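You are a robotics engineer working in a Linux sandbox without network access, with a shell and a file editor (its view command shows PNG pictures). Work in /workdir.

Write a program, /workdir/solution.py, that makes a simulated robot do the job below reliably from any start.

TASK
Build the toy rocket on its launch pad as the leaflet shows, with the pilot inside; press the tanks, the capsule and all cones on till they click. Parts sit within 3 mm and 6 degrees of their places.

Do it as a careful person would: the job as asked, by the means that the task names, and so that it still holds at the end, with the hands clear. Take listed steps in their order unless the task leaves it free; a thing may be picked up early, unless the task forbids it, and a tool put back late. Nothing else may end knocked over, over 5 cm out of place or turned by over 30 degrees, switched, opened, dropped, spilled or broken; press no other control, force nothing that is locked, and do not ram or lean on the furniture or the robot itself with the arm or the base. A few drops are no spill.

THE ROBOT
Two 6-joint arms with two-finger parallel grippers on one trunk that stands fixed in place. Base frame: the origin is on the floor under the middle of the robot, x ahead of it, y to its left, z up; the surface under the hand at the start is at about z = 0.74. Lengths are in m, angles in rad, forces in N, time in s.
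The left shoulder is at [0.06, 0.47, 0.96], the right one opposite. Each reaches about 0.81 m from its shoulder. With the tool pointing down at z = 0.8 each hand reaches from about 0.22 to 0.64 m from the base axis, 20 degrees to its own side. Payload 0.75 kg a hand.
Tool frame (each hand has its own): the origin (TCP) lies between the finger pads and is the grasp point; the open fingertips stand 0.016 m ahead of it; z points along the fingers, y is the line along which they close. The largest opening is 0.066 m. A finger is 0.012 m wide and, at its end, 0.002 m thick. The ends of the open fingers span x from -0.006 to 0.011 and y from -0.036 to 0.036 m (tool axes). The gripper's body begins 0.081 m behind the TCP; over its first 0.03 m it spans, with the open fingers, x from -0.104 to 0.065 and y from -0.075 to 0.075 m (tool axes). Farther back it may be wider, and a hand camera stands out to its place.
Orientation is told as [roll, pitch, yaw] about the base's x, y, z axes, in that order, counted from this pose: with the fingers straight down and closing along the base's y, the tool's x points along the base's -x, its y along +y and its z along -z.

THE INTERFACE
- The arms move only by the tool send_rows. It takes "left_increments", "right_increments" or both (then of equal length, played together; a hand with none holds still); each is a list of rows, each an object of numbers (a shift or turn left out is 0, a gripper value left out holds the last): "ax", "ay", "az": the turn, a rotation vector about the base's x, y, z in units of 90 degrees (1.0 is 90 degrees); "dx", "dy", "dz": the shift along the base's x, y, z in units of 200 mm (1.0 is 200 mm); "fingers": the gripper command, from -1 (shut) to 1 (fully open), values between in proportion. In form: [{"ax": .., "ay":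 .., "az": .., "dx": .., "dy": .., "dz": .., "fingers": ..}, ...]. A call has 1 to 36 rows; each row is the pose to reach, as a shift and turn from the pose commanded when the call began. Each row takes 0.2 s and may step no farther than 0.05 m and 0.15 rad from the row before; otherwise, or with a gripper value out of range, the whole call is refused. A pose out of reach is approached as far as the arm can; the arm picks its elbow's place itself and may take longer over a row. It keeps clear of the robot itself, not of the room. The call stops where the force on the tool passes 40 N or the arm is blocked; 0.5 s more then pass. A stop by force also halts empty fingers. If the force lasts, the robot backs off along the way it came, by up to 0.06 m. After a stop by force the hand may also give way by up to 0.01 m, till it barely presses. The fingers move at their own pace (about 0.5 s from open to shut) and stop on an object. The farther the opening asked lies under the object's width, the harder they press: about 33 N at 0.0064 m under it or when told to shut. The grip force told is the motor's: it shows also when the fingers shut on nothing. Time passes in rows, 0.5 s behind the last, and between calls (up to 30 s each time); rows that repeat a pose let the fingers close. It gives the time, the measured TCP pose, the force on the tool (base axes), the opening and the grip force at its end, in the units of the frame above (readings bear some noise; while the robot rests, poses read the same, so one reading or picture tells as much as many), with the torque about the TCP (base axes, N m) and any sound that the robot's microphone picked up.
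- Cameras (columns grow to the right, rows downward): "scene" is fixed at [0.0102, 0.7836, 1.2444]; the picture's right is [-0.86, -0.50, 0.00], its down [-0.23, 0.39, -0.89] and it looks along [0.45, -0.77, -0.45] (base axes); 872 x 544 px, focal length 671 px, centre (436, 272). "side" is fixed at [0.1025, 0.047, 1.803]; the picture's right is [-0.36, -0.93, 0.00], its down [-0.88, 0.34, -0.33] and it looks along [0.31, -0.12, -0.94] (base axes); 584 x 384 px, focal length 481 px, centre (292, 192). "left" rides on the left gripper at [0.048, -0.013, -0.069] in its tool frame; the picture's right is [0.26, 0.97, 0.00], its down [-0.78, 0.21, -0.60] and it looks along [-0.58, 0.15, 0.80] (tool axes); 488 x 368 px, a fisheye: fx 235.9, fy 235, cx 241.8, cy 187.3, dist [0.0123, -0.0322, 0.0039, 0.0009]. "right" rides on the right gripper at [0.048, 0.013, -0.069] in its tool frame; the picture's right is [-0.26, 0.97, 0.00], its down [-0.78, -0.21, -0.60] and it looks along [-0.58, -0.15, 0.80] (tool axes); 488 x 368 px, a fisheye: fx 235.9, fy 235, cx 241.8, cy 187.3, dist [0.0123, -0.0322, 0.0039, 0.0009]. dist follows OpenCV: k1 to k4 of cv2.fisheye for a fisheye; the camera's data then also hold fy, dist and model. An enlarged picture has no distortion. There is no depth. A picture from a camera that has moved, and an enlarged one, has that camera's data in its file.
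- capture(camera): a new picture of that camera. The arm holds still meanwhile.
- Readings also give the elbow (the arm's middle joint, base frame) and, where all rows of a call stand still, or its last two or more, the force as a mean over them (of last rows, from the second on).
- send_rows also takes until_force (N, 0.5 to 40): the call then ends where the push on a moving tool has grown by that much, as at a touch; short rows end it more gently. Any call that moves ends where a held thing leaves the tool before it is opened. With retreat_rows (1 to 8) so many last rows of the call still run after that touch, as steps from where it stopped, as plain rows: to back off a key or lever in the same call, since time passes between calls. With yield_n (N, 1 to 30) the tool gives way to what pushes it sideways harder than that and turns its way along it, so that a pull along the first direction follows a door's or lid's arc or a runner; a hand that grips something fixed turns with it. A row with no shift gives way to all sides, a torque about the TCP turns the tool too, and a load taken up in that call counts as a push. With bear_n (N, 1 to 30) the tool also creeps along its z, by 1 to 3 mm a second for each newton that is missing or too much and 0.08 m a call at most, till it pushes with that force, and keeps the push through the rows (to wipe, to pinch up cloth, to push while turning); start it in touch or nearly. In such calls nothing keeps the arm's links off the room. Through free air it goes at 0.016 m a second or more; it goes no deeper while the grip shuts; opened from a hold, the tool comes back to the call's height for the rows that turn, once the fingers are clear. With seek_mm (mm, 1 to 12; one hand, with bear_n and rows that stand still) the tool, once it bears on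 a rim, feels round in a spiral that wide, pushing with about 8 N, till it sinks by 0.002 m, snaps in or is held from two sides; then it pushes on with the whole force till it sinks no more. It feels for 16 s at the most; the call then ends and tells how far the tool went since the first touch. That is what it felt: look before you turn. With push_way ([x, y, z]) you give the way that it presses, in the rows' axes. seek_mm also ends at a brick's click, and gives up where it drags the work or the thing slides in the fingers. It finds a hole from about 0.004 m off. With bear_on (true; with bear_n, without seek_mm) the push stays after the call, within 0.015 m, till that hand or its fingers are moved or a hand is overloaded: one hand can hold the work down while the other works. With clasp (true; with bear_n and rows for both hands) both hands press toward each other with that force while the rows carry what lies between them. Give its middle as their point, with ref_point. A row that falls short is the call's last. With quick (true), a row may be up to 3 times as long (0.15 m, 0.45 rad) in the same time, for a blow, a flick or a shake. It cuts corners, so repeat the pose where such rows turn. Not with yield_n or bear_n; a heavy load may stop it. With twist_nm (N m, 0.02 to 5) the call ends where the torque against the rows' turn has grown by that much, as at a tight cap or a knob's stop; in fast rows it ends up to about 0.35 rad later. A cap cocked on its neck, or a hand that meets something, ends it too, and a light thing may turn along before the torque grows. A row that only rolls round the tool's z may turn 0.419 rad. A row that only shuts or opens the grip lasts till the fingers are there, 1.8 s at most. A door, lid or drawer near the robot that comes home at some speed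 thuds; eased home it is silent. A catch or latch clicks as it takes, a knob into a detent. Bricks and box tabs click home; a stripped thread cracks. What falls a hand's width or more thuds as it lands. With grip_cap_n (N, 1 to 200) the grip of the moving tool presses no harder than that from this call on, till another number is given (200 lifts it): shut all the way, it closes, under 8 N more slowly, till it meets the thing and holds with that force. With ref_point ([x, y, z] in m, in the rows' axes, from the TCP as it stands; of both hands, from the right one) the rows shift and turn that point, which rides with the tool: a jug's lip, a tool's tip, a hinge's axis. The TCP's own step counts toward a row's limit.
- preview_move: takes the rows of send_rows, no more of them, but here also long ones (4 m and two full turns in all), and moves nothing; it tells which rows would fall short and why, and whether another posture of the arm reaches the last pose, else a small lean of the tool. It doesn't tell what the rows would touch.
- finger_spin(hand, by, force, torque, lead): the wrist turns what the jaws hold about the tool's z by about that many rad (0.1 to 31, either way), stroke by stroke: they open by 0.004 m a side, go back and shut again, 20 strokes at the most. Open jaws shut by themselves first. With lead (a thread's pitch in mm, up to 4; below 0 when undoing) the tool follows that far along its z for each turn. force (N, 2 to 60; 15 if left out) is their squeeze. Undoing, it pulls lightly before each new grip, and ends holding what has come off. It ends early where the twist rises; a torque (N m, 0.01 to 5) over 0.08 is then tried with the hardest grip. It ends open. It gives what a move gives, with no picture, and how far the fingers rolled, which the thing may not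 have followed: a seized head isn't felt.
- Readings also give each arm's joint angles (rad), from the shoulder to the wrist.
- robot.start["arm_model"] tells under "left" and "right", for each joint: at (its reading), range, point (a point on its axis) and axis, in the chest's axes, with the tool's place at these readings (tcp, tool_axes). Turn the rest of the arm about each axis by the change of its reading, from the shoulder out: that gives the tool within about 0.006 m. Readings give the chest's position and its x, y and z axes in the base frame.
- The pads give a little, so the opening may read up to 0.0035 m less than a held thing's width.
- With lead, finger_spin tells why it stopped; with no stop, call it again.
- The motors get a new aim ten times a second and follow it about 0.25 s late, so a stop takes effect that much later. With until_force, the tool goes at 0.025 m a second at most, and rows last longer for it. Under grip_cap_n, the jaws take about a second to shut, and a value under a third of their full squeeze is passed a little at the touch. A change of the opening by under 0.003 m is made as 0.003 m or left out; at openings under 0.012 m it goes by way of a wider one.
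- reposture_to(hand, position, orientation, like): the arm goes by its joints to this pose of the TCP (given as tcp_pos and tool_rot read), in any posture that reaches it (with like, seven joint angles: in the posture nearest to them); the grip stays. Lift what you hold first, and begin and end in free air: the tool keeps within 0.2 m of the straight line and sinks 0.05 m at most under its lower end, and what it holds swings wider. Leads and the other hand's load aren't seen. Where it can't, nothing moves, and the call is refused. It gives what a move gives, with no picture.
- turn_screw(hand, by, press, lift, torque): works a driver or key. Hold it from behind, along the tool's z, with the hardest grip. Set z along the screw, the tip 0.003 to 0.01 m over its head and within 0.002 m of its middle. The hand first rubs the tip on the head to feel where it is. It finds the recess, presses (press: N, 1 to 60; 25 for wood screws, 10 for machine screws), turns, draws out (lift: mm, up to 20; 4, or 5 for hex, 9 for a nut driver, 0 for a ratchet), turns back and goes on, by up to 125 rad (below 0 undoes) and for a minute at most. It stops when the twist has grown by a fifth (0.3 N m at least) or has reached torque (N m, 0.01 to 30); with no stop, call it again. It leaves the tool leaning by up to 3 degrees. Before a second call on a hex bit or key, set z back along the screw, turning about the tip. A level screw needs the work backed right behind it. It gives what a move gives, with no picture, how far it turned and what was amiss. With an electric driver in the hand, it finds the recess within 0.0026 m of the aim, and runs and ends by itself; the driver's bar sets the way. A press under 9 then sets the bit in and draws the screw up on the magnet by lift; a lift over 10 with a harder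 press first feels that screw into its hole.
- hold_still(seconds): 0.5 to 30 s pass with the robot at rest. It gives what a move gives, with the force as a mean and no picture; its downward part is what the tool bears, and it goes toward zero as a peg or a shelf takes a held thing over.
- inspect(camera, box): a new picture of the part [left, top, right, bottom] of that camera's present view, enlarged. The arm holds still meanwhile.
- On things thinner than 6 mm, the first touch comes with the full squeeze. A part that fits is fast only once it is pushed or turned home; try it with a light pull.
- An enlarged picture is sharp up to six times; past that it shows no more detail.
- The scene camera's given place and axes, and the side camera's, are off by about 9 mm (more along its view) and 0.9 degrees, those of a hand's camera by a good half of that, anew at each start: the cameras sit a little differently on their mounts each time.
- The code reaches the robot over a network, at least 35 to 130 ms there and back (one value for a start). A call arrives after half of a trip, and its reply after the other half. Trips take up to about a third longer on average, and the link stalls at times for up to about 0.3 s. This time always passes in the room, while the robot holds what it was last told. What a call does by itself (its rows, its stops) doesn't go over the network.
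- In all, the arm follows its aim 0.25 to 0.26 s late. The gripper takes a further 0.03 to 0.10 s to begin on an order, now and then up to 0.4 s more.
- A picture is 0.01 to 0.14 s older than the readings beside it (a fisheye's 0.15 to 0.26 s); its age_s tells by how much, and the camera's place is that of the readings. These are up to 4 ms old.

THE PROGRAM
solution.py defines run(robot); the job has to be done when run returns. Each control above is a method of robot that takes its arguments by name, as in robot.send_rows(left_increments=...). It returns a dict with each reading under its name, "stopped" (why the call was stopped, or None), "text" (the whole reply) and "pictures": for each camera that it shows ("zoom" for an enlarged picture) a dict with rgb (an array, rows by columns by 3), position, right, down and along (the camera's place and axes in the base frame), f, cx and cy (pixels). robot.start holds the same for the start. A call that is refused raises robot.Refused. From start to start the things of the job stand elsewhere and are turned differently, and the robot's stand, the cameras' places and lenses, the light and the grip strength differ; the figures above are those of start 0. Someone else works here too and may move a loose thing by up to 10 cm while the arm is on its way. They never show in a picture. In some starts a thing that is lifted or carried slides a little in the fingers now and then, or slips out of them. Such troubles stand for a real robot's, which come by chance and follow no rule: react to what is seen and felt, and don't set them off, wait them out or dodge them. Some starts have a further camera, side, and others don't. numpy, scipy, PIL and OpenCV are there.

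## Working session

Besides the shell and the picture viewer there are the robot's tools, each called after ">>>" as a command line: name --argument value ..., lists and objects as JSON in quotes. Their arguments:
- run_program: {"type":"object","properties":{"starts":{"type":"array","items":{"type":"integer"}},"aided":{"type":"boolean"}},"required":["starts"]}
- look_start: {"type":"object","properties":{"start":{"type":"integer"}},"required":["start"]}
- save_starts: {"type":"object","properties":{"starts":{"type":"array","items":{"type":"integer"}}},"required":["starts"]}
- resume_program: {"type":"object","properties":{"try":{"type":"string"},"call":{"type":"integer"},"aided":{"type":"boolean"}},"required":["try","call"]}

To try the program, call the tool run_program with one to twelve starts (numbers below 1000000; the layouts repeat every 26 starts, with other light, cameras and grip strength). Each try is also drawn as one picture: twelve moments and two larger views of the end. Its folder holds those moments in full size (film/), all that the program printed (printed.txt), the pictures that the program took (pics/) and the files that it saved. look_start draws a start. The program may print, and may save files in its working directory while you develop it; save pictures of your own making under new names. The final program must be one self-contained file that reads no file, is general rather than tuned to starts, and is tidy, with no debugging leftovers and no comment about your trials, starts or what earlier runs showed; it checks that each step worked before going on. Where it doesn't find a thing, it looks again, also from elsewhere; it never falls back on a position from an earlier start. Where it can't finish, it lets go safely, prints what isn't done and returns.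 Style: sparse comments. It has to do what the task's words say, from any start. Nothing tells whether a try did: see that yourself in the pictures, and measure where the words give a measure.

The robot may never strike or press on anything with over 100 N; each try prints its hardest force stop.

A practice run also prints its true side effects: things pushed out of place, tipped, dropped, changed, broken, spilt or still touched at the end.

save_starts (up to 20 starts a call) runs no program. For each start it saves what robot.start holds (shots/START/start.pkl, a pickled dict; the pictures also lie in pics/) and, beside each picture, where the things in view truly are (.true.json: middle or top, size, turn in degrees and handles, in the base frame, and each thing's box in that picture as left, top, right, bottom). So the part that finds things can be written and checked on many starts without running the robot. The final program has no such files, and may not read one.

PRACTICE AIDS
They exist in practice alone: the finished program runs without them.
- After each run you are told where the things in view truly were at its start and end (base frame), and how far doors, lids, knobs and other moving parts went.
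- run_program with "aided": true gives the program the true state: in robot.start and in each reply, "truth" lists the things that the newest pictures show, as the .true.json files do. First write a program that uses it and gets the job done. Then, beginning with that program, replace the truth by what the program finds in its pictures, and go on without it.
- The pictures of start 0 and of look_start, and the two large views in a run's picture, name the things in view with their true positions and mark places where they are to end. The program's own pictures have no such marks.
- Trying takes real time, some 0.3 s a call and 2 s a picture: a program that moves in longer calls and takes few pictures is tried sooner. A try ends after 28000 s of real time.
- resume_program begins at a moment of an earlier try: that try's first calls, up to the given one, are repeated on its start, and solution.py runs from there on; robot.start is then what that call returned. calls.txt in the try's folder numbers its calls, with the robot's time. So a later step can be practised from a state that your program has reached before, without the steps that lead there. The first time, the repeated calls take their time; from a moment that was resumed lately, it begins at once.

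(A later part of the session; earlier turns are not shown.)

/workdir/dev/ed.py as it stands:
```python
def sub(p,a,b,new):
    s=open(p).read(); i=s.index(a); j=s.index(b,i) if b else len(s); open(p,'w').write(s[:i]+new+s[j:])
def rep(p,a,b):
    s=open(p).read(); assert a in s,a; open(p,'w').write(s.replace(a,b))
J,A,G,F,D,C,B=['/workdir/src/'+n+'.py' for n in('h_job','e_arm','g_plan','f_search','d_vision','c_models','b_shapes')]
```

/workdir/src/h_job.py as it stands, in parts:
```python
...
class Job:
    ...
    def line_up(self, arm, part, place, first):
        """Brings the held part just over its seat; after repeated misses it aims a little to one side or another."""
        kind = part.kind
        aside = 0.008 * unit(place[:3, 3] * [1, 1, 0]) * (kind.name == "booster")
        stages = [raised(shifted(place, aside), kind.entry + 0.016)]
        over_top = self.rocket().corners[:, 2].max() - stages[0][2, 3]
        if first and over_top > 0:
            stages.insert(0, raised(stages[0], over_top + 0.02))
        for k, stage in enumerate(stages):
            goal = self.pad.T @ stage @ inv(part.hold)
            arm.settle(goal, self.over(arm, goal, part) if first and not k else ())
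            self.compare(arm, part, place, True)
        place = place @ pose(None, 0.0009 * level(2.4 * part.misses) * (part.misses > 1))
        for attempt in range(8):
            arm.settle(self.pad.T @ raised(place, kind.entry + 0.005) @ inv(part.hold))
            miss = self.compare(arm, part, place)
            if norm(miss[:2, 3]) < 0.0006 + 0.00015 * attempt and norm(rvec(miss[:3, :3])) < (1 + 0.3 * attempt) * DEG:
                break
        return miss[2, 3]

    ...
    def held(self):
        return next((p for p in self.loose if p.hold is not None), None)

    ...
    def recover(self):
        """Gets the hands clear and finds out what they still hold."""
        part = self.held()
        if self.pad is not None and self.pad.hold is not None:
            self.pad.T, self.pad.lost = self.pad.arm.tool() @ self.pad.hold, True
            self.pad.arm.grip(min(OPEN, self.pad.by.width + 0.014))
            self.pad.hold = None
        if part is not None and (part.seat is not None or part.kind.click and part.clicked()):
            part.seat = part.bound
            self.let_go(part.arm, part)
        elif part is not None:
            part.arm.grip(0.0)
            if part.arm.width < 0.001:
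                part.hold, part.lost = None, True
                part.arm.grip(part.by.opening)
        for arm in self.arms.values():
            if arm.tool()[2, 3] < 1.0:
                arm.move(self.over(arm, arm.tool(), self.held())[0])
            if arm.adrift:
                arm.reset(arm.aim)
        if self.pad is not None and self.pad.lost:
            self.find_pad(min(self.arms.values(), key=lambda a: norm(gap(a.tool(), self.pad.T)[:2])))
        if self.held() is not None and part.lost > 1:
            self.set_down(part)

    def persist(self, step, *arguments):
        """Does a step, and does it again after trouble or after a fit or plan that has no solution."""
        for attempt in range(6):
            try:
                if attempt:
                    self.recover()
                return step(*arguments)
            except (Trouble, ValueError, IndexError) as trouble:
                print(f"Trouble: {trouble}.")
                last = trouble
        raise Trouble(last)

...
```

>>> run_program --starts '[0,1,3,4,7,10,2,8,13,15,19,21]'

```text
start 0: the program ran to its end; ended at 731 s after 389 calls; force stops 0; side effects: none; picture: runs/040_start0/film.png
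truly, at the start (base frame, m): launch pad middle [0.454, -0.064, 0.768], turned -80.0 degrees; engine bell middle [0.379, 0.411, 0.754], turned 82.0 degrees; tail section middle [0.361, 0.303, 0.773], turned -5.0 degrees; rocket fin middle [0.37, -0.288, 0.777], turned -78.0 degrees; rocket fin middle [0.395, -0.405, 0.777], turned -78.0 degrees; rocket fin middle [0.421, -0.277, 0.777], turned -78.0 degrees; rocket fin middle [0.446, -0.394, 0.777], turned -78.0 degrees; side booster middle [0.538, -0.212, 0.805], turned -78.0 degrees; side booster middle [0.58, -0.408, 0.805], turned -78.0 degrees; booster yoke middle [0.518, -0.319, 0.763], turned -78.0 degrees; toy pilot middle [0.526, 0.288, 0.762], turned -69.0 degrees; fuel tank middle [0.368, 0.177, 0.774], turned -90.0 degrees; booster cone middle [0.473, -0.226, 0.761], turned -78.0 degrees; booster cone middle [0.309, -0.259, 0.758], turned -41.0 degrees; oxygen tank middle [0.577, 0.384, 0.767], turned -15.0 degrees; adapter cone middle [0.452, 0.265, 0.761], turned -90.0 degrees
truly, at the end (base frame, m): launch pad middle [0.374, -0.033, 0.768], turned 65.0 degrees; engine bell middle [0.374, -0.034, 0.766], turned 57.0 degrees; tail section middle [0.374, -0.033, 0.803], turned 155.0 degrees; rocket fin middle [0.361, 0.002, 0.788], turned 110.0 degrees; rocket fin middle [0.387, -0.069, 0.788], turned -70.0 degrees; rocket fin middle [0.338, -0.046, 0.788], turned -160.0 degrees; rocket fin middle [0.41, -0.02, 0.788], turned 20.0 degrees; side booster middle [0.541, -0.211, 0.805], turned -78.0 degrees; side booster middle [0.585, -0.407, 0.805], turned -78.0 degrees; booster yoke middle [0.522, -0.318, 0.763], turned -78.0 degrees; toy pilot middle [0.526, 0.288, 0.762], turned -69.0 degrees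; fuel tank middle [0.368, 0.177, 0.774], turned -90.0 degrees; booster cone middle [0.477, -0.226, 0.761], turned -78.0 degrees; booster cone middle [0.311, -0.259, 0.758], turned -42.0 degrees; oxygen tank middle [0.577, 0.384, 0.767], turned -16.0 degrees; adapter cone middle [0.452, 0.265, 0.761], turned -90.0 degrees
6 built; 3 troubles; ALL DONE

start 1: the program ran to its end; ended at 689 s after 369 calls; force stops 0; side effects: none; picture: runs/040_start1/film.png
truly, at the start (base frame, m): launch pad middle [0.605, 0.034, 0.768], turned -82.0 degrees; engine bell middle [0.655, 0.422, 0.756], turned -158.0 degrees; tail section middle [0.46, 0.292, 0.773], turned -82.0 degrees; rocket fin middle [0.466, -0.18, 0.777], turned -95.0 degrees; rocket fin middle [0.455, -0.3, 0.777], turned -95.0 degrees; rocket fin middle [0.517, -0.185, 0.777], turned -95.0 degrees; rocket fin middle [0.507, -0.304, 0.777], turned -95.0 degrees; side booster middle [0.648, -0.157, 0.805], turned -95.0 degrees; side booster middle [0.631, -0.357, 0.805], turned -95.0 degrees; booster yoke middle [0.598, -0.253, 0.763], turned -95.0 degrees; toy pilot middle [0.559, 0.366, 0.762], turned 41.0 degrees; fuel tank middle [0.472, 0.205, 0.774], turned -82.0 degrees; booster cone middle [0.582, -0.152, 0.761], turned -95.0 degrees; booster cone middle [0.463, -0.411, 0.755], turned -149.0 degrees; oxygen tank middle [0.537, 0.43, 0.767], turned 41.0 degrees; adapter cone middle [0.543, 0.303, 0.761], turned -82.0 degrees
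truly, at the end (base frame, m): launch pad middle [0.421, -0.01, 0.768], turned 59.0 degrees; engine bell middle [0.421, -0.011, 0.766], turned -132.0 degrees; tail section middle [0.421, -0.01, 0.803], turned 61.0 degrees; rocket fin middle [0.458, 0.0, 0.788], turned 16.0 degrees; rocket fin middle [0.432, -0.047, 0.788], turned -74.0 degrees; rocket fin middle [0.411, 0.026, 0.788], turned 106.0 degrees; rocket fin middle [0.384, -0.02, 0.788], turned -164.0 degrees; side booster middle [0.65, -0.157, 0.805], turned -95.0 degrees; side booster middle [0.632, -0.356, 0.805], turned -95.0 degrees; booster yoke middle [0.599, -0.253, 0.763], turned -95.0 degrees; toy pilot middle [0.559, 0.366, 0.762], turned 41.0 degrees; fuel tank middle [0.472, 0.205, 0.774], turned -82.0 degrees; booster cone middle [0.584, -0.151, 0.761], turned -95.0 degrees; booster cone middle [0.463, -0.411, 0.755], turned -149.0 degrees; oxygen tank middle [0.537, 0.43, 0.767], turned 41.0 degrees; adapter cone middle [0.543, 0.303, 0.761], turned -82.0 degrees
6 built; 3 troubles; ALL DONE

start 3: the program ran to its end; ended at 641 s after 351 calls; force stops 0; side effects: none; picture: runs/040_start3/film.png
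truly, at the start (base frame, m): launch pad middle [0.394, -0.096, 0.768], turned -73.0 degrees; engine bell middle [0.27, 0.284, 0.755], turned 154.0 degrees; tail section middle [0.322, 0.217, 0.773], turned -90.0 degrees; rocket fin middle [0.334, -0.291, 0.777], turned -107.0 degrees; rocket fin middle [0.298, -0.406, 0.777], turned -107.0 degrees; rocket fin middle [0.383, -0.307, 0.777], turned -107.0 degrees; rocket fin middle [0.347, -0.421, 0.777], turned -107.0 degrees; side booster middle [0.517, -0.308, 0.805], turned -107.0 degrees; side booster middle [0.457, -0.499, 0.805], turned -107.0 degrees; booster yoke middle [0.447, -0.391, 0.763], turned -107.0 degrees; toy pilot middle [0.464, 0.122, 0.762], turned 157.0 degrees; fuel tank middle [0.322, 0.129, 0.774], turned -90.0 degrees; booster cone middle [0.454, -0.289, 0.761], turned -107.0 degrees; booster cone middle [0.368, -0.49, 0.761], turned 138.0 degrees; oxygen tank middle [0.511, 0.342, 0.767], turned -12.0 degrees; adapter cone middle [0.436, 0.274, 0.761], turned -16.0 degrees
truly, at the end (base frame, m): launch pad middle [0.387, -0.03, 0.768], turned 50.0 degrees; engine bell middle [0.388, -0.03, 0.766], turned 42.0 degrees; tail section middle [0.388, -0.03, 0.803], turned 51.0 degrees; rocket fin middle [0.426, -0.026, 0.788], turned 6.0 degrees; rocket fin middle [0.391, -0.068, 0.788], turned -84.0 degrees; rocket fin middle [0.384, 0.008, 0.788], turned 96.0 degrees; rocket fin middle [0.35, -0.033, 0.788], turned -174.0 degrees; side booster middle [0.523, -0.31, 0.805], turned -107.0 degrees; side booster middle [0.464, -0.501, 0.805], turned -107.0 degrees; booster yoke middle [0.453, -0.393, 0.763], turned -107.0 degrees; toy pilot middle [0.464, 0.122, 0.762], turned 157.0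 degrees; fuel tank middle [0.322, 0.129, 0.774], turned -90.0 degrees; booster cone middle [0.46, -0.29, 0.761], turned -107.0 degrees; booster cone middle [0.374, -0.492, 0.761], turned 138.0 degrees; oxygen tank middle [0.511, 0.342, 0.767], turned -12.0 degrees; adapter cone middle [0.436, 0.274, 0.761], turned -16.0 degrees
6 built; 2 troubles; ALL DONE

start 4: the program ran to its end; ended at 605 s after 323 calls; force stops 0; side effects: rocket fin2 is still touched; picture: runs/040_start4/film.png
truly, at the start (base frame, m): launch pad middle [0.478, 0.012, 0.768], turned -79.0 degrees; engine bell middle [0.367, 0.378, 0.756], turned -96.0 degrees; tail section middle [0.359, 0.29, 0.773], turned -96.0 degrees; rocket fin middle [0.363, -0.244, 0.777], turned -88.0 degrees; rocket fin middle [0.368, -0.364, 0.777], turned -88.0 degrees; rocket fin middle [0.415, -0.242, 0.777], turned -88.0 degrees; rocket fin middle [0.42, -0.362, 0.777], turned -88.0 degrees; side booster middle [0.541, -0.198, 0.805], turned -88.0 degrees; side booster middle [0.549, -0.398, 0.805], turned -88.0 degrees; booster yoke middle [0.503, -0.3, 0.763], turned -88.0 degrees; toy pilot middle [0.542, 0.259, 0.762], turned -174.0 degrees; fuel tank middle [0.35, 0.202, 0.774], turned -96.0 degrees; booster cone middle [0.314, -0.318, 0.758], turned 13.0 degrees; booster cone middle [0.437, -0.436, 0.761], turned 74.0 degrees; oxygen tank middle [0.486, 0.363, 0.767], turned 161.0 degrees; adapter cone middle [0.442, 0.282, 0.761], turned -96.0 degrees
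truly, at the end (base frame, m): launch pad middle [0.373, -0.007, 0.768], turned -36.0 degrees; engine bell middle [0.373, -0.006, 0.766], turned 140.0 degrees; tail section middle [0.374, -0.006, 0.803], turned -36.0 degrees; rocket fin middle [0.334, -0.182, 0.749], turned -133.0 degrees; rocket fin middle [0.38, -0.044, 0.788], turned -81.0 degrees; rocket fin middle [0.319, 0.154, 0.951], turned 90.0 degrees; rocket fin middle [0.336, -0.013, 0.788], turned -171.0 degrees; side booster middle [0.545, -0.198, 0.805], turned -87.0 degrees; side booster middle [0.555, -0.398, 0.805], turned -87.0 degrees; booster yoke middle [0.508, -0.3, 0.763], turned -87.0 degrees; toy pilot middle [0.542, 0.259, 0.762], turned -174.0 degrees; fuel tank middle [0.351, 0.202, 0.774], turned -96.0 degrees; booster cone middle [0.317, -0.318, 0.758], turned 11.0 degrees; booster cone middle [0.442, -0.436, 0.761], turned 75.0 degrees; oxygen tank middle [0.487, 0.363, 0.767], turned 161.0 degrees; adapter cone middle [0.443, 0.282, 0.761], turned -96.0 degrees
4 built; 8 troubles; "/workdir/src/h_job.py", line 657, in persist
    raise Trouble(last)
vis.Trouble: the fingers do not get round the fin

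start 7: the program ran to its end; ended at 643 s after 334 calls; force stops 0; side effects: none; picture: runs/040_start7/film.png
truly, at the start (base frame, m): launch pad middle [0.526, 0.017, 0.768], turned -96.0 degrees; engine bell middle [0.407, 0.362, 0.754], turned -48.0 degrees; tail section middle [0.473, 0.259, 0.773], turned -86.0 degrees; rocket fin middle [0.478, -0.201, 0.777], turned -108.0 degrees; rocket fin middle [0.44, -0.315, 0.777], turned -108.0 degrees; rocket fin middle [0.527, -0.217, 0.777], turned -108.0 degrees; rocket fin middle [0.49, -0.331, 0.777], turned -108.0 degrees; side booster middle [0.661, -0.22, 0.805], turned -108.0 degrees; side booster middle [0.599, -0.41, 0.805], turned -108.0 degrees; booster yoke middle [0.59, -0.302, 0.763], turned -108.0 degrees; toy pilot middle [0.62, 0.173, 0.762], turned 136.0 degrees; fuel tank middle [0.479, 0.171, 0.774], turned -86.0 degrees; booster cone middle [0.598, -0.199, 0.761], turned -108.0 degrees; booster cone middle [0.498, -0.403, 0.761], turned 144.0 degrees; oxygen tank middle [0.597, 0.347, 0.767], turned 12.0 degrees; adapter cone middle [0.557, 0.265, 0.761], turned -86.0 degrees
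truly, at the end (base frame, m): launch pad middle [0.427, -0.023, 0.768], turned 59.0 degrees; engine bell middle [0.427, -0.023, 0.766], turned -145.0 degrees; tail section middle [0.427, -0.024, 0.803], turned 59.0 degrees; rocket fin middle [0.436, -0.061, 0.788], turned -76.0 degrees; rocket fin middle [0.464, -0.015, 0.788], turned 13.0 degrees; rocket fin middle [0.39, -0.033, 0.788], turned -166.0 degrees; rocket fin middle [0.418, 0.013, 0.788], turned 104.0 degrees; side booster middle [0.666, -0.22, 0.805], turned -108.0 degrees; side booster middle [0.604, -0.41, 0.805], turned -108.0 degrees; booster yoke middle [0.595, -0.302, 0.763], turned -108.0 degrees; toy pilot middle [0.62, 0.173, 0.762], turned 136.0 degrees; fuel tank middle [0.479, 0.171, 0.774], turned -86.0 degrees; booster cone middle [0.603, -0.199, 0.761], turned -108.0 degrees; booster cone middle [0.503, -0.403, 0.761], turned 144.0 degrees; oxygen tank middle [0.597, 0.347, 0.767], turned 12.0 degrees; adapter cone middle [0.557, 0.265, 0.761], turned -86.0 degrees
6 built; 3 troubles; ALL DONE

start 10: the program ran to its end; ended at 699 s after 393 calls; force stops 0; side effects: none; picture: runs/040_start10/film.png
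truly, at the start (base frame, m): launch pad middle [0.578, -0.041, 0.768], turned -75.0 degrees; engine bell middle [0.431, 0.338, 0.756], turned 84.0 degrees; tail section middle [0.468, 0.265, 0.773], turned -90.0 degrees; rocket fin middle [0.475, -0.253, 0.777], turned -100.0 degrees; rocket fin middle [0.453, -0.371, 0.777], turned -100.0 degrees; rocket fin middle [0.526, -0.262, 0.777], turned -100.0 degrees; rocket fin middle [0.504, -0.38, 0.777], turned -100.0 degrees; side booster middle [0.659, -0.247, 0.805], turned -100.0 degrees; side booster middle [0.623, -0.444, 0.805], turned -100.0 degrees; booster yoke middle [0.599, -0.338, 0.763], turned -100.0 degrees; toy pilot middle [0.634, 0.309, 0.762], turned -90.0 degrees; fuel tank middle [0.468, 0.177, 0.774], turned -90.0 degrees; booster cone middle [0.414, -0.277, 0.758], turned -61.0 degrees; booster cone middle [0.453, -0.459, 0.758], turned -122.0 degrees; oxygen tank middle [0.67, 0.381, 0.767], turned -76.0 degrees; adapter cone middle [0.552, 0.265, 0.761], turned -90.0 degrees
truly, at the end (base frame, m): launch pad middle [0.408, -0.023, 0.768], turned -22.0 degrees; engine bell middle [0.408, -0.023, 0.766], turned 124.0 degrees; tail section middle [0.407, -0.022, 0.803], turned -22.0 degrees; rocket fin middle [0.393, 0.013, 0.788], turned 113.0 degrees; rocket fin middle [0.443, -0.007, 0.788], turned 23.0 degrees; rocket fin middle [0.422, -0.057, 0.788], turned -67.0 degrees; rocket fin middle [0.372, -0.037, 0.788], turned -157.0 degrees; side booster middle [0.661, -0.248, 0.805], turned -100.0 degrees; side booster middle [0.626, -0.445, 0.805], turned -100.0 degrees; booster yoke middle [0.602, -0.339, 0.763], turned -100.0 degrees; toy pilot middle [0.634, 0.309, 0.762], turned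 -90.0 degrees; fuel tank middle [0.468, 0.177, 0.774], turned -90.0 degrees; booster cone middle [0.415, -0.278, 0.758], turned -62.0 degrees; booster cone middle [0.456, -0.459, 0.759], turned -125.0 degrees; oxygen tank middle [0.67, 0.381, 0.767], turned -76.0 degrees; adapter cone middle [0.552, 0.265, 0.761], turned -90.0 degrees
6 built; 1 troubles; ALL DONE

start 2: the program ran to its end; ended at 765 s after 400 calls; force stops 0; side effects: none; picture: runs/040_start2/film.png
truly, at the start (base frame, m): launch pad middle [0.54, -0.008, 0.768], turned -70.0 degrees; engine bell middle [0.437, 0.408, 0.754], turned 126.0 degrees; tail section middle [0.468, 0.265, 0.773], turned -90.0 degrees; rocket fin middle [0.454, -0.244, 0.777], turned -88.0 degrees; rocket fin middle [0.459, -0.364, 0.777], turned -88.0 degrees; rocket fin middle [0.506, -0.242, 0.777], turned -88.0 degrees; rocket fin middle [0.511, -0.362, 0.777], turned -88.0 degrees; side booster middle [0.633, -0.198, 0.805], turned -88.0 degrees; side booster middle [0.641, -0.398, 0.805], turned -88.0 degrees; booster yoke middle [0.595, -0.299, 0.763], turned -88.0 degrees; toy pilot middle [0.634, 0.309, 0.762], turned -90.0 degrees; fuel tank middle [0.468, 0.177, 0.774], turned -90.0 degrees; booster cone middle [0.409, -0.424, 0.758], turned -64.0 degrees; booster cone middle [0.547, -0.444, 0.759], turned 85.0 degrees; oxygen tank middle [0.539, 0.395, 0.767], turned 77.0 degrees; adapter cone middle [0.576, 0.292, 0.761], turned -52.0 degrees
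truly, at the end (base frame, m): launch pad middle [0.43, -0.028, 0.768], turned 59.0 degrees; engine bell middle [0.43, -0.028, 0.766], turned 109.0 degrees; tail section middle [0.43, -0.028, 0.803], turned 59.0 degrees; rocket fin middle [0.393, -0.037, 0.788], turned -166.0 degrees; rocket fin middle [0.42, 0.009, 0.788], turned 104.0 degrees; rocket fin middle [0.439, -0.065, 0.788], turned -76.0 degrees; rocket fin middle [0.467, -0.018, 0.788], turned 14.0 degrees; side booster middle [0.637, -0.197, 0.805], turned -87.0 degrees; side booster middle [0.647, -0.397, 0.805], turned -87.0 degrees; booster yoke middle [0.599, -0.299, 0.763], turned -87.0 degrees; toy pilot middle [0.633, 0.309, 0.762], turned -90.0 degrees; fuel tank middle [0.467, 0.177, 0.774], turned -90.0 degrees; booster cone middle [0.412, -0.424, 0.758], turned -65.0 degrees; booster cone middle [0.551, -0.444, 0.759], turned 81.0 degrees; oxygen tank middle [0.538, 0.395, 0.767], turned 77.0 degrees; adapter cone middle [0.575, 0.292, 0.761], turned -52.0 degrees
6 built; 3 troubles; ALL DONE

start 8: the program ran to its end; ended at 781 s after 410 calls; force stops 0; side effects: none; picture: runs/040_start8/film.png
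truly, at the start (base frame, m): launch pad middle [0.524, 0.008, 0.768], turned -94.0 degrees; engine bell middle [0.472, 0.45, 0.756], turned 12.0 degrees; tail section middle [0.464, 0.32, 0.773], turned -98.0 degrees; rocket fin middle [0.464, -0.184, 0.777], turned -90.0 degrees; rocket fin middle [0.464, -0.304, 0.777], turned -90.0 degrees; rocket fin middle [0.516, -0.184, 0.777], turned -90.0 degrees; rocket fin middle [0.516, -0.304, 0.777], turned -90.0 degrees; side booster middle [0.644, -0.146, 0.805], turned -90.0 degrees; side booster middle [0.644, -0.346, 0.805], turned -90.0 degrees; booster yoke middle [0.602, -0.246, 0.763], turned -90.0 degrees; toy pilot middle [0.6, 0.21, 0.762], turned 176.0 degrees; fuel tank middle [0.453, 0.233, 0.774], turned -98.0 degrees; booster cone middle [0.408, -0.243, 0.758], turned -154.0 degrees; booster cone middle [0.43, -0.325, 0.761], turned 80.0 degrees; oxygen tank middle [0.613, 0.403, 0.767], turned 4.0 degrees; adapter cone middle [0.548, 0.309, 0.761], turned -98.0 degrees
truly, at the end (base frame, m): launch pad middle [0.427, -0.023, 0.768], turned 62.0 degrees; engine bell middle [0.427, -0.023, 0.766], turned -16.0 degrees; tail section middle [0.427, -0.024, 0.803], turned -118.0 degrees; rocket fin middle [0.416, 0.013, 0.788], turned 108.0 degrees; rocket fin middle [0.464, -0.012, 0.788], turned 17.0 degrees; rocket fin middle [0.391, -0.035, 0.788], turned -163.0 degrees; rocket fin middle [0.438, -0.06, 0.788], turned -73.0 degrees; side booster middle [0.649, -0.146, 0.805], turned -90.0 degrees; side booster middle [0.648, -0.346, 0.805], turned -90.0 degrees; booster yoke middle [0.606, -0.246, 0.763], turned -90.0 degrees; toy pilot middle [0.6, 0.21, 0.762], turned 176.0 degrees; fuel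 tank middle [0.453, 0.233, 0.774], turned -98.0 degrees; booster cone middle [0.412, -0.243, 0.755], turned -155.0 degrees; booster cone middle [0.434, -0.325, 0.761], turned 80.0 degrees; oxygen tank middle [0.613, 0.403, 0.767], turned 4.0 degrees; adapter cone middle [0.548, 0.309, 0.761], turned -98.0 degrees
6 built; 3 troubles; ALL DONE

start 13: the program ran to its end; ended at 657 s after 356 calls; force stops 0; side effects: none; picture: runs/040_start13/film.png
truly, at the start (base frame, m): launch pad middle [0.46, -0.025, 0.768], turned -82.0 degrees; engine bell middle [0.377, 0.404, 0.754], turned 134.0 degrees; tail section middle [0.368, 0.255, 0.773], turned -100.0 degrees; rocket fin middle [0.381, -0.218, 0.777], turned -96.0 degrees; rocket fin middle [0.369, -0.338, 0.777], turned -96.0 degrees; rocket fin middle [0.433, -0.224, 0.777], turned -96.0 degrees; rocket fin middle [0.42, -0.343, 0.777], turned -96.0 degrees; side booster middle [0.564, -0.199, 0.805], turned -96.0 degrees; side booster middle [0.543, -0.398, 0.805], turned -96.0 degrees; booster yoke middle [0.512, -0.294, 0.763], turned -96.0 degrees; toy pilot middle [0.508, 0.265, 0.762], turned 39.0 degrees; fuel tank middle [0.353, 0.169, 0.774], turned -100.0 degrees; booster cone middle [0.369, -0.399, 0.761], turned -117.0 degrees; booster cone middle [0.31, -0.411, 0.758], turned -22.0 degrees; oxygen tank middle [0.499, 0.363, 0.767], turned 38.0 degrees; adapter cone middle [0.546, 0.143, 0.761], turned 165.0 degrees
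truly, at the end (base frame, m): launch pad middle [0.385, -0.023, 0.768], turned 48.0 degrees; engine bell middle [0.386, -0.023, 0.766], turned 48.0 degrees; tail section middle [0.385, -0.023, 0.803], turned 49.0 degrees; rocket fin middle [0.388, -0.061, 0.788], turned -86.0 degrees; rocket fin middle [0.423, -0.02, 0.788], turned 4.0 degrees; rocket fin middle [0.383, 0.015, 0.788], turned 94.0 degrees; rocket fin middle [0.347, -0.025, 0.788], turned -176.0 degrees; side booster middle [0.57, -0.199, 0.805], turned -96.0 degrees; side booster middle [0.55, -0.398, 0.805], turned -96.0 degrees; booster yoke middle [0.517, -0.294, 0.763], turned -96.0 degrees; toy pilot middle [0.508, 0.265, 0.762], turned 39.0 degrees; fuel tank middle [0.353, 0.169, 0.774], turned -100.0 degrees; booster cone middle [0.373, -0.406, 0.761], turned -124.0 degrees; booster cone middle [0.313, -0.411, 0.758], turned -22.0 degrees; oxygen tank middle [0.499, 0.363, 0.767], turned 38.0 degrees; adapter cone middle [0.546, 0.143, 0.761], turned 165.0 degrees
6 built; 3 troubles; ALL DONE

start 15: the program ran to its end; ended at 645 s after 348 calls; force stops 0; side effects: none; picture: runs/040_start15/film.png
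truly, at the start (base frame, m): launch pad middle [0.463, -0.09, 0.768], turned -88.0 degrees; engine bell middle [0.316, 0.332, 0.756], turned -39.0 degrees; tail section middle [0.357, 0.21, 0.773], turned -82.0 degrees; rocket fin middle [0.362, -0.253, 0.777], turned -90.0 degrees; rocket fin middle [0.362, -0.373, 0.777], turned -90.0 degrees; rocket fin middle [0.414, -0.253, 0.777], turned -90.0 degrees; rocket fin middle [0.414, -0.373, 0.777], turned -90.0 degrees; side booster middle [0.542, -0.215, 0.805], turned -90.0 degrees; side booster middle [0.542, -0.415, 0.805], turned -90.0 degrees; booster yoke middle [0.5, -0.315, 0.763], turned -90.0 degrees; toy pilot middle [0.561, 0.135, 0.762], turned -90.0 degrees; fuel tank middle [0.369, 0.123, 0.774], turned -82.0 degrees; booster cone middle [0.422, -0.444, 0.761], turned 109.0 degrees; booster cone middle [0.323, -0.42, 0.761], turned 97.0 degrees; oxygen tank middle [0.502, 0.33, 0.767], turned -155.0 degrees; adapter cone middle [0.475, 0.213, 0.761], turned -71.0 degrees
truly, at the end (base frame, m): launch pad middle [0.381, -0.04, 0.768], turned 54.0 degrees; engine bell middle [0.381, -0.041, 0.766], turned 121.0 degrees; tail section middle [0.381, -0.04, 0.803], turned 57.0 degrees; rocket fin middle [0.389, -0.078, 0.788], turned -78.0 degrees; rocket fin middle [0.344, -0.048, 0.788], turned -168.0 degrees; rocket fin middle [0.418, -0.032, 0.788], turned 12.0 degrees; rocket fin middle [0.373, -0.003, 0.788], turned 103.0 degrees; side booster middle [0.546, -0.215, 0.805], turned -90.0 degrees; side booster middle [0.547, -0.415, 0.805], turned -90.0 degrees; booster yoke middle [0.506, -0.314, 0.763], turned -90.0 degrees; toy pilot middle [0.562, 0.135, 0.762], turned -90.0 degrees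; fuel tank middle [0.37, 0.122, 0.774], turned -82.0 degrees; booster cone middle [0.427, -0.444, 0.761], turned 109.0 degrees; booster cone middle [0.328, -0.421, 0.761], turned 97.0 degrees; oxygen tank middle [0.503, 0.33, 0.767], turned -155.0 degrees; adapter cone middle [0.477, 0.212, 0.761], turned -71.0 degrees
6 built; 2 troubles; ALL DONE

start 19: the program ran to its end; ended at 620 s after 335 calls; force stops 0; side effects: none; picture: runs/040_start19/film.png
truly, at the start (base frame, m): launch pad middle [0.574, -0.033, 0.768], turned -90.0 degrees; engine bell middle [0.374, 0.369, 0.756], turned -32.0 degrees; tail section middle [0.411, 0.266, 0.773], turned -91.0 degrees; rocket fin middle [0.412, -0.253, 0.777], turned -90.0 degrees; rocket fin middle [0.412, -0.373, 0.777], turned -90.0 degrees; rocket fin middle [0.464, -0.253, 0.777], turned -90.0 degrees; rocket fin middle [0.464, -0.373, 0.777], turned -90.0 degrees; side booster middle [0.592, -0.215, 0.805], turned -90.0 degrees; side booster middle [0.592, -0.415, 0.805], turned -90.0 degrees; booster yoke middle [0.55, -0.315, 0.763], turned -90.0 degrees; toy pilot middle [0.548, 0.171, 0.762], turned 168.0 degrees; fuel tank middle [0.408, 0.178, 0.774], turned -91.0 degrees; booster cone middle [0.353, -0.298, 0.755], turned 7.0 degrees; booster cone middle [0.643, -0.419, 0.758], turned -105.0 degrees; oxygen tank middle [0.542, 0.402, 0.766], turned -169.0 degrees; adapter cone middle [0.495, 0.264, 0.761], turned -91.0 degrees
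truly, at the end (base frame, m): launch pad middle [0.382, -0.034, 0.768], turned 53.0 degrees; engine bell middle [0.382, -0.033, 0.766], turned 109.0 degrees; tail section middle [0.382, -0.033, 0.803], turned 54.0 degrees; rocket fin middle [0.344, -0.039, 0.788], turned -171.0 degrees; rocket fin middle [0.42, -0.027, 0.788], turned 9.0 degrees; rocket fin middle [0.376, 0.004, 0.788], turned 99.0 degrees; rocket fin middle [0.388, -0.071, 0.788], turned -81.0 degrees; side booster middle [0.598, -0.218, 0.805], turned -90.0 degrees; side booster middle [0.599, -0.418, 0.805], turned -90.0 degrees; booster yoke middle [0.556, -0.318, 0.763], turned -90.0 degrees; toy pilot middle [0.548, 0.171, 0.762], turned 168.0 degrees; fuel tank middle [0.409, 0.178, 0.774], turned -91.0 degrees; booster cone middle [0.353, -0.298, 0.755], turned 7.0 degrees; booster cone middle [0.65, -0.421, 0.758], turned -100.0 degrees; oxygen tank middle [0.542, 0.402, 0.766], turned -169.0 degrees; adapter cone middle [0.495, 0.264, 0.761], turned -91.0 degrees
6 built; 2 troubles; ALL DONE

start 21: the program ran to its end; ended at 794 s after 412 calls; force stops 0; side effects: none; picture: runs/040_start21/film.png
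truly, at the start (base frame, m): launch pad middle [0.446, -0.074, 0.768], turned -98.0 degrees; engine bell middle [0.338, 0.334, 0.755], turned 87.0 degrees; tail section middle [0.368, 0.243, 0.773], turned 159.0 degrees; rocket fin middle [0.38, -0.285, 0.777], turned -95.0 degrees; rocket fin middle [0.369, -0.404, 0.777], turned -95.0 degrees; rocket fin middle [0.432, -0.289, 0.777], turned -95.0 degrees; rocket fin middle [0.421, -0.409, 0.777], turned -95.0 degrees; side booster middle [0.563, -0.263, 0.805], turned -95.0 degrees; side booster middle [0.544, -0.462, 0.805], turned -95.0 degrees; booster yoke middle [0.512, -0.359, 0.763], turned -95.0 degrees; toy pilot middle [0.546, 0.19, 0.762], turned -42.0 degrees; fuel tank middle [0.365, 0.117, 0.774], turned -95.0 degrees; booster cone middle [0.411, -0.466, 0.761], turned -9.0 degrees; booster cone middle [0.309, -0.352, 0.755], turned -100.0 degrees; oxygen tank middle [0.548, 0.291, 0.767], turned 18.0 degrees; adapter cone middle [0.46, 0.239, 0.761], turned 100.0 degrees
truly, at the end (base frame, m): launch pad middle [0.39, -0.034, 0.768], turned 118.0 degrees; engine bell middle [0.39, -0.034, 0.766], turned 97.0 degrees; tail section middle [0.39, -0.034, 0.803], turned 29.0 degrees; rocket fin middle [0.426, -0.045, 0.788], turned -16.0 degrees; rocket fin middle [0.379, -0.071, 0.788], turned -106.0 degrees; rocket fin middle [0.401, 0.002, 0.788], turned 74.0 degrees; rocket fin middle [0.353, -0.023, 0.788], turned 164.0 degrees; side booster middle [0.568, -0.266, 0.805], turned -95.0 degrees; side booster middle [0.552, -0.465, 0.805], turned -95.0 degrees; booster yoke middle [0.517, -0.362, 0.763], turned -95.0 degrees; toy pilot middle [0.546, 0.19, 0.762], turned -42.0 degrees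; fuel tank middle [0.365, 0.116, 0.774], turned -95.0 degrees; booster cone middle [0.418, -0.47, 0.761], turned -9.0 degrees; booster cone middle [0.309, -0.352, 0.755], turned -100.0 degrees; oxygen tank middle [0.548, 0.29, 0.767], turned 18.0 degrees; adapter cone middle [0.46, 0.239, 0.761], turned 101.0 degrees
6 built; 4 troubles; ALL DONE
```

```bash
cd /workdir; cp dev/solution_037.py solution.py; for s in 0 1 3 7 10 2 8 13 15 19 21; do echo "## $s"; grep -E "DROPPED|HOLD|meeting|Trouble:" runs/040_start$s/log.txt | grep -v "on purpose" | sed -E 's/ +/ /g' | cut -c1-90; done; echo; cut -c1-160 runs/040_start4/log.txt | tail -100 | head -92
```

```text
## 0
DROPPED ['fin', 'flat', 1] [ 0.3704 -0.2696 0.7479] [ 0.3197 -0.28 0.8204]
DROPPED ['fin', 'flat', 0.6] [ 0.4234 -0.2584 0.7485] [ 0.4189 -0.2535 0.8194]
 HOLD [0.034 0. 0.017]
 meeting [0.3029 0.1343 0.8708] 51 clash [0.0] [ 82. 43. 69. -63. 47. 84.] [-38. 23. 91. -
 HOLD [0.0316 0. 0.0196]
Trouble: the fin is not where it was.
 HOLD [0.0316 0. 0.0196]
 meeting [0.3612 0.032 0.8739] 58 clash [0.0] [ 43. 42. 95. 106. 66. -56.] [-64. 17. 101. 
## 1
DROPPED ['fin', 'flat', 1] [ 0.5152 -0.1645 0.7459] [ 0.5266 -0.134 0.8148]
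DROPPED ['fin', 'here', 0.5] [ 0.5038 -0.2843 0.7461] [ 0.5022 -0.2768 0.8316]
DROPPED ['fin', 'flat', 0.6] [ 0.4527 -0.2793 0.7456] [ 0.4393 -0.3308 0.821 ]
 HOLD [0.034 0. 0.017]
 meeting [0.3073 0.1369 0.8684] 44 clash [0.0] [ 82. 42. 73. -74. 43. 100.] [-37. 23. 91. 
 HOLD [0.0245 0. 0.0278]
 meeting [0.3476 0.0195 1.0332] 17 clash [3.6136912541122395] [ 79. 43. 88. -132. 89. -9.]
 HOLD [0.0316 0. 0.0196]
 meeting [0.2988 0.132 0.8739] 58 clash [0.0] [ 55. 47. 85. 118. 56. -41.] [-37. 23. 91. -
## 3
DROPPED ['fin', 'flat', 1] [ 0.3454 -0.397 0.7462] [ 0.3434 -0.3933 0.82 ]
DROPPED ['fin', 'here', 0.5] [ 0.3824 -0.2845 0.7458] [ 0.389 -0.2806 0.8405]
 HOLD [0.0316 0. 0.0196]
 meeting [0.3079 0.0279 0.8708] 51 clash [0.0] [ 43. 46. 92. 98. 78. -44.] [-47. 32. 77. -
 HOLD [0.034 0. 0.017]
 meeting [0.3229 0.1459 0.9421] 28 clash [0.017882612535372183] [ 83. 39. 76. -95. 49. 113
## 7
Trouble: the bell is not where it was.
DROPPED ['fin', 'flat', 1] [ 0.5103 -0.3023 0.7455] [ 0.4738 -0.2503 0.8171]
DROPPED ['fin', 'flat', 0.6] [ 0.5454 -0.1879 0.7444] [ 0.5618 -0.1396 0.8132]
 HOLD [0.0316 0. 0.0196]
 meeting [0.369 0.0605 0.8775] 65 clash [11.122818237995437] [ 47. 45. 99. 138. 73. -80.] 
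 HOLD [0.0015 0. 0.042 ]
 meeting [0.325 0.045 0.8619] 13 clash [0.0] [ 44. 47. 98. 117. 83. 107.] [-52. 29. 76. -1
## 10
DROPPED ['fin', 'flat', 1] [ 0.4745 -0.2332 0.7448] [ 0.4393 -0.1676 0.8155]
 HOLD [0.0015 0. 0.042 ]
 meeting [0.3511 0.0443 0.8657] 2 clash [0.0] [ 43. 45. 91. 108. 70. -46.] [-65. 20. 95. 2
## 2
DROPPED ['fin', 'flat', 1] [ 0.4617 -0.2175 0.7458] [ 0.4444 -0.2101 0.8176]
DROPPED ['fin', 'here', 0.5] [ 0.5151 -0.2146 0.7447] [ 0.514 -0.2077 0.831 ]
DROPPED ['fin', 'flat', 0.6] [ 0.4691 -0.3369 0.7459] [ 0.4656 -0.3609 0.8157]
 HOLD [0.0316 0. 0.0196]
 meeting [0.3648 0.0407 0.8739] 58 clash [0.0] [ 41. 42. 94. 110. 69. -55.] [-68. 20. 96. 
 HOLD [0.034 0. 0.017]
 meeting [0.3229 0.1459 0.9421] 28 clash [1.6202300207105864] [ 82. 39. 76. -93. 52. 113.]
 HOLD [0.0015 0. 0.042 ]
 meeting [0.3211 0.0411 0.8631] 6 clash [3.0520229544013073] [ 43. 46. 98. 116. 80. 117.] 
## 8
DROPPED ['fin', 'flat', 1] [ 0.5158 -0.161 0.7461] [ 0.4705 -0.1946 0.8084]
DROPPED ['fin', 'here', 0.5] [ 0.5154 -0.2811 0.7472] [ 0.5102 -0.2961 0.8193]
DROPPED ['fin', 'flat', 0.6] [ 0.4658 -0.1595 0.7447] [ 0.4713 -0.1038 0.8004]
 HOLD [0.0316 0. 0.0196]
 meeting [0.3195 0.011 0.9575] 65 clash [0.0] [ 85. 41. 79. -90. 85. 14.] [ -48. 17. 84. -
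 HOLD [0.0316 0. 0.0196]
 meeting [0.4 0.0639 0.8739] 58 clash [0.0] [ 72. 43. 92. -122. 54. 44.] [ -38. 21. 94. -3
## 13
Trouble: the pad is not where it was.
DROPPED ['fin', 'flat', 1] [ 0.4366 -0.1992 0.7451] [ 0.4108 -0.231 0.818 ]
DROPPED ['fin', 'flat', 0.6] [ 0.425 -0.3187 0.7459] [ 0.4008 -0.3425 0.8214]
 HOLD [0.0015 0. 0.042 ]
 meeting [0.3469 0.1545 0.9444] 36 clash [0.5517228500732306] [ 55. 46. 83. 136. 61. 84.] 
 HOLD [0.0316 0. 0.0196]
 meeting [0.3612 0.032 0.8739] 58 clash [0.0] [ 40. 41. 95. 108. 68. -53.] [-64. 17. 100. 
## 15
DROPPED ['fin', 'flat', 1] [ 0.4185 -0.3488 0.7457] [ 0.4795 -0.3444 0.8218]
DROPPED ['fin', 'here', 0.5] [ 0.3682 -0.3493 0.7461] [ 0.374 -0.3362 0.8448]
 HOLD [0.034 0. 0.017]
 meeting [0.2988 0.132 0.9539] 58 clash [0.0] [ 84. 36. 78. -93. 53. -67.] [-37. 17. 83. -
 HOLD [0.0015 0. 0.042 ]
 meeting [0.4211 0.0943 0.9457] 2 clash [0.0] [ 43. 45. 75. 114. 59. -32.] [-54. 12. 91. 2
## 19
DROPPED ['fin', 'flat', 1] [ 0.4695 -0.2314 0.7457] [ 0.5306 -0.2643 0.8189]
DROPPED ['fin', 'flat', 0.6] [ 0.4183 -0.231 0.746 ] [ 0.409 -0.276 0.8157]
 HOLD [0.0316 0. 0.0196]
 meeting [0.3602 0.0419 0.8708] 51 clash [0.0] [ 41. 45. 93. 114. 71. -57.] [-66. 20. 95. 
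 HOLD [0.0015 0. 0.042 ]
 meeting [0.3079 0.1441 0.9461] 43 clash [20.20442307588924] [ 55. 39. 78. 108. 42. 7.] [-
## 21
Trouble: the right arm stopped in row 5 (right hand): the held thing left the tool; the co
DROPPED ['fin', 'flat', 1] [ 0.4207 -0.3849 0.7474] [ 0.4234 -0.3876 0.8235]
DROPPED ['fin', 'here', 0.5] [ 0.3706 -0.3813 0.7472] [ 0.3754 -0.3764 0.8428]
DROPPED ['fin', 'flat', 0.6] [ 0.4344 -0.267 0.7471] [ 0.4846 -0.298 0.821 ]
 HOLD [0.034 0. 0.017]
 meeting [0.2988 0.132 0.9539] 58 clash [0.0] [ 83. 36. 79. -92. 50. -69.] [-38. 19. 81. -
 HOLD [0.0015 0. 0.042 ]
 meeting [0.3569 0.05 0.8683] 9 clash [0.0] [ 42. 46. 90. 111. 70. -51.] [-69. 24. 89. 35.
 HOLD [0.0015 0. 0.042 ]
 meeting [0.3145 0.0345 0.8657] 2 clash [0.0] [ 48. 38. 111. 135. 66. 111.] [-47. 31. 78. 

     sight fin 0.60 [-0.7 -0.2  0.5  0.4 -0.1  0. ]
     miss [ 0. -2.  0.] False
     sight fin 0.59 [ 0.2  0.4  0.3  0.1 -0.   0. ]
     miss [ 0.7  0.5 -0.4] False
     width 3.1 of 4
       0.72 0.73 [ 1.1 -0.5 91.6 -0.2 -0.3  0.3] [0.5 1.2 2.6]
       0.68 0.72 [-0.4  0.7 55.2  0.3 -0.2  0. ] [0.  0.5 2.2]
       0.65 0.71 [-0.  -0.  44.6 -0.2  0.3 -0.1] [-1.   1.1  2.9]
     enter
       0.64 0.69 [-0.4  0.3 34.3 -0.2  0.3 -0.1] [-0.6  1.3  2.8]
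     down
       0.65 0.69 [-0.5  0.  22.  -0.1  0.1 -0.1] [0.5 0.8 3.2]
     check [-0.7  0.8  0.2  0.4 -0.3  0.7] 0.72 0.63
== fin call 201 cpu 85 wall 692 mem 252
     spare 10.3 0.04 usual 295.7 [[-0.956, -0.081, -0.281, 0.398], [-0.284, 0.016, 0.959, -0.211], [-0.073, 0.997, -0.038, 0.75]]
     HOLD [0.0015 0.     0.042 ]
     present 6.7 6.7 0
     sight fin 0.67 [-0.3 -1.4 -2.1  1.5  1.6  1.8]
     sight fin 0.65 [-0.6  0.  -1.1  0.2  0.5  0.1]
     miss [ 0.2  1.4 -0.6] True
     sight fin 0.66 [ 0.2 -0.1  1.2  0.2 -0.1 -0.1]
     miss [-1.9  2.  -1. ] False
     miss [-1.9  2.  -1. ] False
     sight fin 0.65 [-0.1 -0.1 -0.2  0.  -0.  -0.1]
     miss [-0.5 -1.6 -2.2] False
     sight fin 0.66 [ 0.2 -0.1 -0.1  0.   0.   0. ]
     miss [-0.9 -0.1 -2.1] False
     sight fin 0.65 [ 0.1  0.1  0.1  0.  -0.  -0. ]
     miss [-1.8 -1.1 -1.6] False
     sight fin 0.66 [-0.3  0.1 -0.  -0.   0.   0. ]
     miss [-0.7 -0.5 -2. ] False
     width 38.9 of 40
     sight fin 0.69 [ -0.9  -0.1   0.4   1.    0.  -11.6]
     meeting [0.33   0.1429 0.9419] 13 clash [12.386577370951224] [  81.   44.   77. -113.   57.   42.] [-45.   5.  97. -11.  71.  48.]
     sight fin 0.63 [ 1.3 -6.2 -2.4 -0.7  0.5  0.3]
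     sight fin 0.61 [ 0.  -0.   0.5 -0.2  0.1 -0.1]
     sight fin 0.62 [ 0.3 -0.3 -0.5 -0.   0.1 -0.1]
     miss [ 0.8 -0.3 -1.2] True
     sight fin 0.64 [ 0.8 -2.8 -5.5 -0.5  0.8 -0.2]
     miss [ -8.7  -0.5 -29.9] False
Trouble: the fingers do not get round the fin.
     sight fin 0.71 [ 1.   0.5 -2.  -0.2  0.   0. ]
     meeting [0.33   0.1469 0.9422] 14 clash [14.01439710527633] [  82.   44.   76. -113.   58.   43.] [-50.  12.  86.   1.  85.  39.]
     sight fin 0.67 [-0.5 -4.7 -1.4 -0.4  0.4  0.3]
     sight fin 0.72 [-0.3 -0.  -0.9 -0.3  0.1 -0. ]
     miss [ 0.4  0.6 -1.8] True
     sight fin 0.44 [-0.6 -0.9  1.9  0.1 -0.4  0.6]
     miss [  0.3   2.8 -16.3] False
Trouble: the fingers do not get round the fin.
     sight fin 0.69 [ 0.   0.3  1.1 -0.1 -0.1  0.1]
     meeting [0.4    0.0781 0.8657] 2 clash [12.842002245811653] [  72.   44.   88. -121.   51.   41.] [-39.  21.  94. -30.  53.  68.]
     sight fin 0.63 [-0.6 -7.6 -2.7 -0.7  0.4 -0.1]
     sight fin 0.65 [ 0.1 -0.1  0.2 -0.1 -0.   0.1]
     sight fin 0.58 [ 0.7 -1.4 -0.7 -0.1  0.2 -0.3]
     miss [-1.1  0.2 -4. ] True
     sight fin 0.67 [-1.5 -0.1 -1.6 -0.1  0.2  0.1]
     miss [-2.2  2.3 -3.2] True
     sight fin 0.63 [-0.  -0.6 -1.2 -0.1  0.2 -0. ]
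     miss [-1.7  1.2 -3.7] True
     sight fin 0.61 [ 1.3 -2.1 -2.3 -0.2  0.2 -0.2]
     miss [-0.4 -0.3 -4.5] True
     sight fin 0.48 [ 0.3  0.  -0.6 -1.4 -0.1  0.9]
     miss [-16.6   0.5 -22.4] False
Trouble: the fingers do not get round the fin.
     sight fin 0.68 [ 0.1 -0.5  2.   0.2 -0.2  0. ]
     meeting [0.4    0.0569 0.8813] 31 clash [15.956379285771618] [ 73.  42.  81. -93.  46.  -9.] [-34.  19. 103. -56.  48.  93.]
     sight fin 0.68 [-0.2 -5.9 -3.7 -1.   0.5 -0.3]
     sight fin 0.66 [-1.2  0.4 -1.   0.1  0.2 -0. ]
     sight fin 0.45 [-4.1  3.4 -1.2 -0.1  0.4  0.6]
     miss [-7.5  6.4 -0.9] True
     sight fin 0.37 [-2.1  0.2 -4.1 -0.5  0.3  0.3]
     miss [-7.9  3.7 -6. ] True
     sight fin 0.34 [-1.9  0.7 -2.8 -0.4  0.4  0.5]
     miss [-7.7  4.5 -3.8] True
     sight fin 0.28 [-3.   4.8  2.2 -0.3 -0.   1.1]
Trouble: the fin is not where it was.
     sight fin 0.74 [-0.4 -0.8  0.1 -0.   0.2 -0.2]
     meeting [0.33   0.1429 0.9419] 13 clash [12.62846971575551] [  82.   44.   76. -113.   57.   42.] [-45.   5.  97. -11.  71.  48.]
     sight fin 0.67 [ 0.1 -4.6 -4.  -0.8  0.3  0.2]
     sight fin 0.71 [-0.3 -0.1 -1.1 -0.2  0.2 -0.2]
     miss [ 0.  -0.7 -1.1] True
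     sight fin 0.52 [-0.   0.5 -0.   0.1 -0.4  1.1]
     miss [ -6.6   1.4 -17.5] False
Trouble: the fingers do not get round the fin.
     sight fin 0.69 [ 0.4  0.6 -2.  -0.3 -0.2 -0.1]
     meeting [0.33   0.1469 0.9422] 14 clash [14.71175296217767] [  82.   44.   75. -113.   57.   43.] [-50.  12.  86.   1.  85.  39.]
     sight fin 0.72 [-1.  -4.3 -2.6 -0.5  0.6  0.2]
     sight fin 0.71 [-0.1 -0.1 -0.9 -0.2  0.1  0.1]
     miss [ 0.5  0.5 -1.4] True
     sight fin 0.65 [-0.6 -1.9 -8.2 -1.7  0.4  0.2]
     miss [ -1.1   1.4 -26.4] False
Trouble: the fingers do not get round the fin.
```

```bash
cd /workdir/dev; cat > /tmp/x.py <<'E'
from ed import *
rep(J,"if self.held() is not None and part.lost > 1:","if self.held() is not None and (part.lost > 1 or part.awkward):")
rep(J,"for attempt in range(6):\n            try:","for attempt in range(8):\n            try:")
E
PYTHONPATH=. python /tmp/x.py; grep -h "^drops" ../runs/034_start*/log.txt; for d in ../runs/034_start*; do echo $d $(tail -1 $d/printed.txt | cut -c1-200); done; grep -n "awkward" ../src/*.py
```

```text
drops [['bell', 'here', 0.5], ['cone', 'flat', 0.5], ['nose', 'flat', 0.3]]
drops [['bell', 'here', 0.5], ['cone', 'flat', 0.5], ['pilot', 'flat', 0.6]]
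drops [['fin', 'flat', 0.4], ['bell', 'here', 0.5], ['cone', 'flat', 0.5], ['nose', 'flat', 0.3]]
drops [['fin', 'flat', 0.4], ['bell', 'here', 0.5], ['cone', 'flat', 0.5], ['pilot', 'flat', 0.6]]
drops [['bell', 'flat', 0.2], ['pilot', 'flat', 0.6]]
drops [['tail', 'here', 0.3]]
drops [['bell', 'here', 0.5], ['pilot', 'flat', 0.6]]
drops [['bell', 'here', 0.5], ['booster', 'here', 0.2], ['pilot', 'flat', 0.6]]
drops [['fin', 'flat', 0.4], ['bell', 'here', 0.5], ['pilot', 'flat', 0.6], ['nose', 'flat', 0.3]]
drops [['bell', 'here', 0.5], ['bell', 'flat', 0.2], ['tail', 'here', 0.3], ['cone', 'flat', 0.5]]
../runs/034_start1
../runs/034_start13
../runs/034_start15 17 built; 5 troubles; ALL DONE
../runs/034_start19
../runs/034_start2
../runs/034_start21 17 built; 1 troubles; ALL DONE
../runs/034_start4 17 built; 5 troubles; ALL DONE
../runs/034_start6 17 built; 4 troubles; ALL DONE
../runs/034_start8
../runs/034_start9 17 built; 8 troubles; ALL DONE
../src/h_job.py:15:        self.snaps, self.misses, self.lost, self.grasps, self.awkward = 0, 0, 0, [], False
../src/h_job.py:321:        part.awkward = False
../src/h_job.py:575:        part.awkward = spare is not None
../src/h_job.py:583:        if part.awkward:
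../src/h_job.py:644:        if self.held() is not None and (part.lost > 1 or part.awkward):
```

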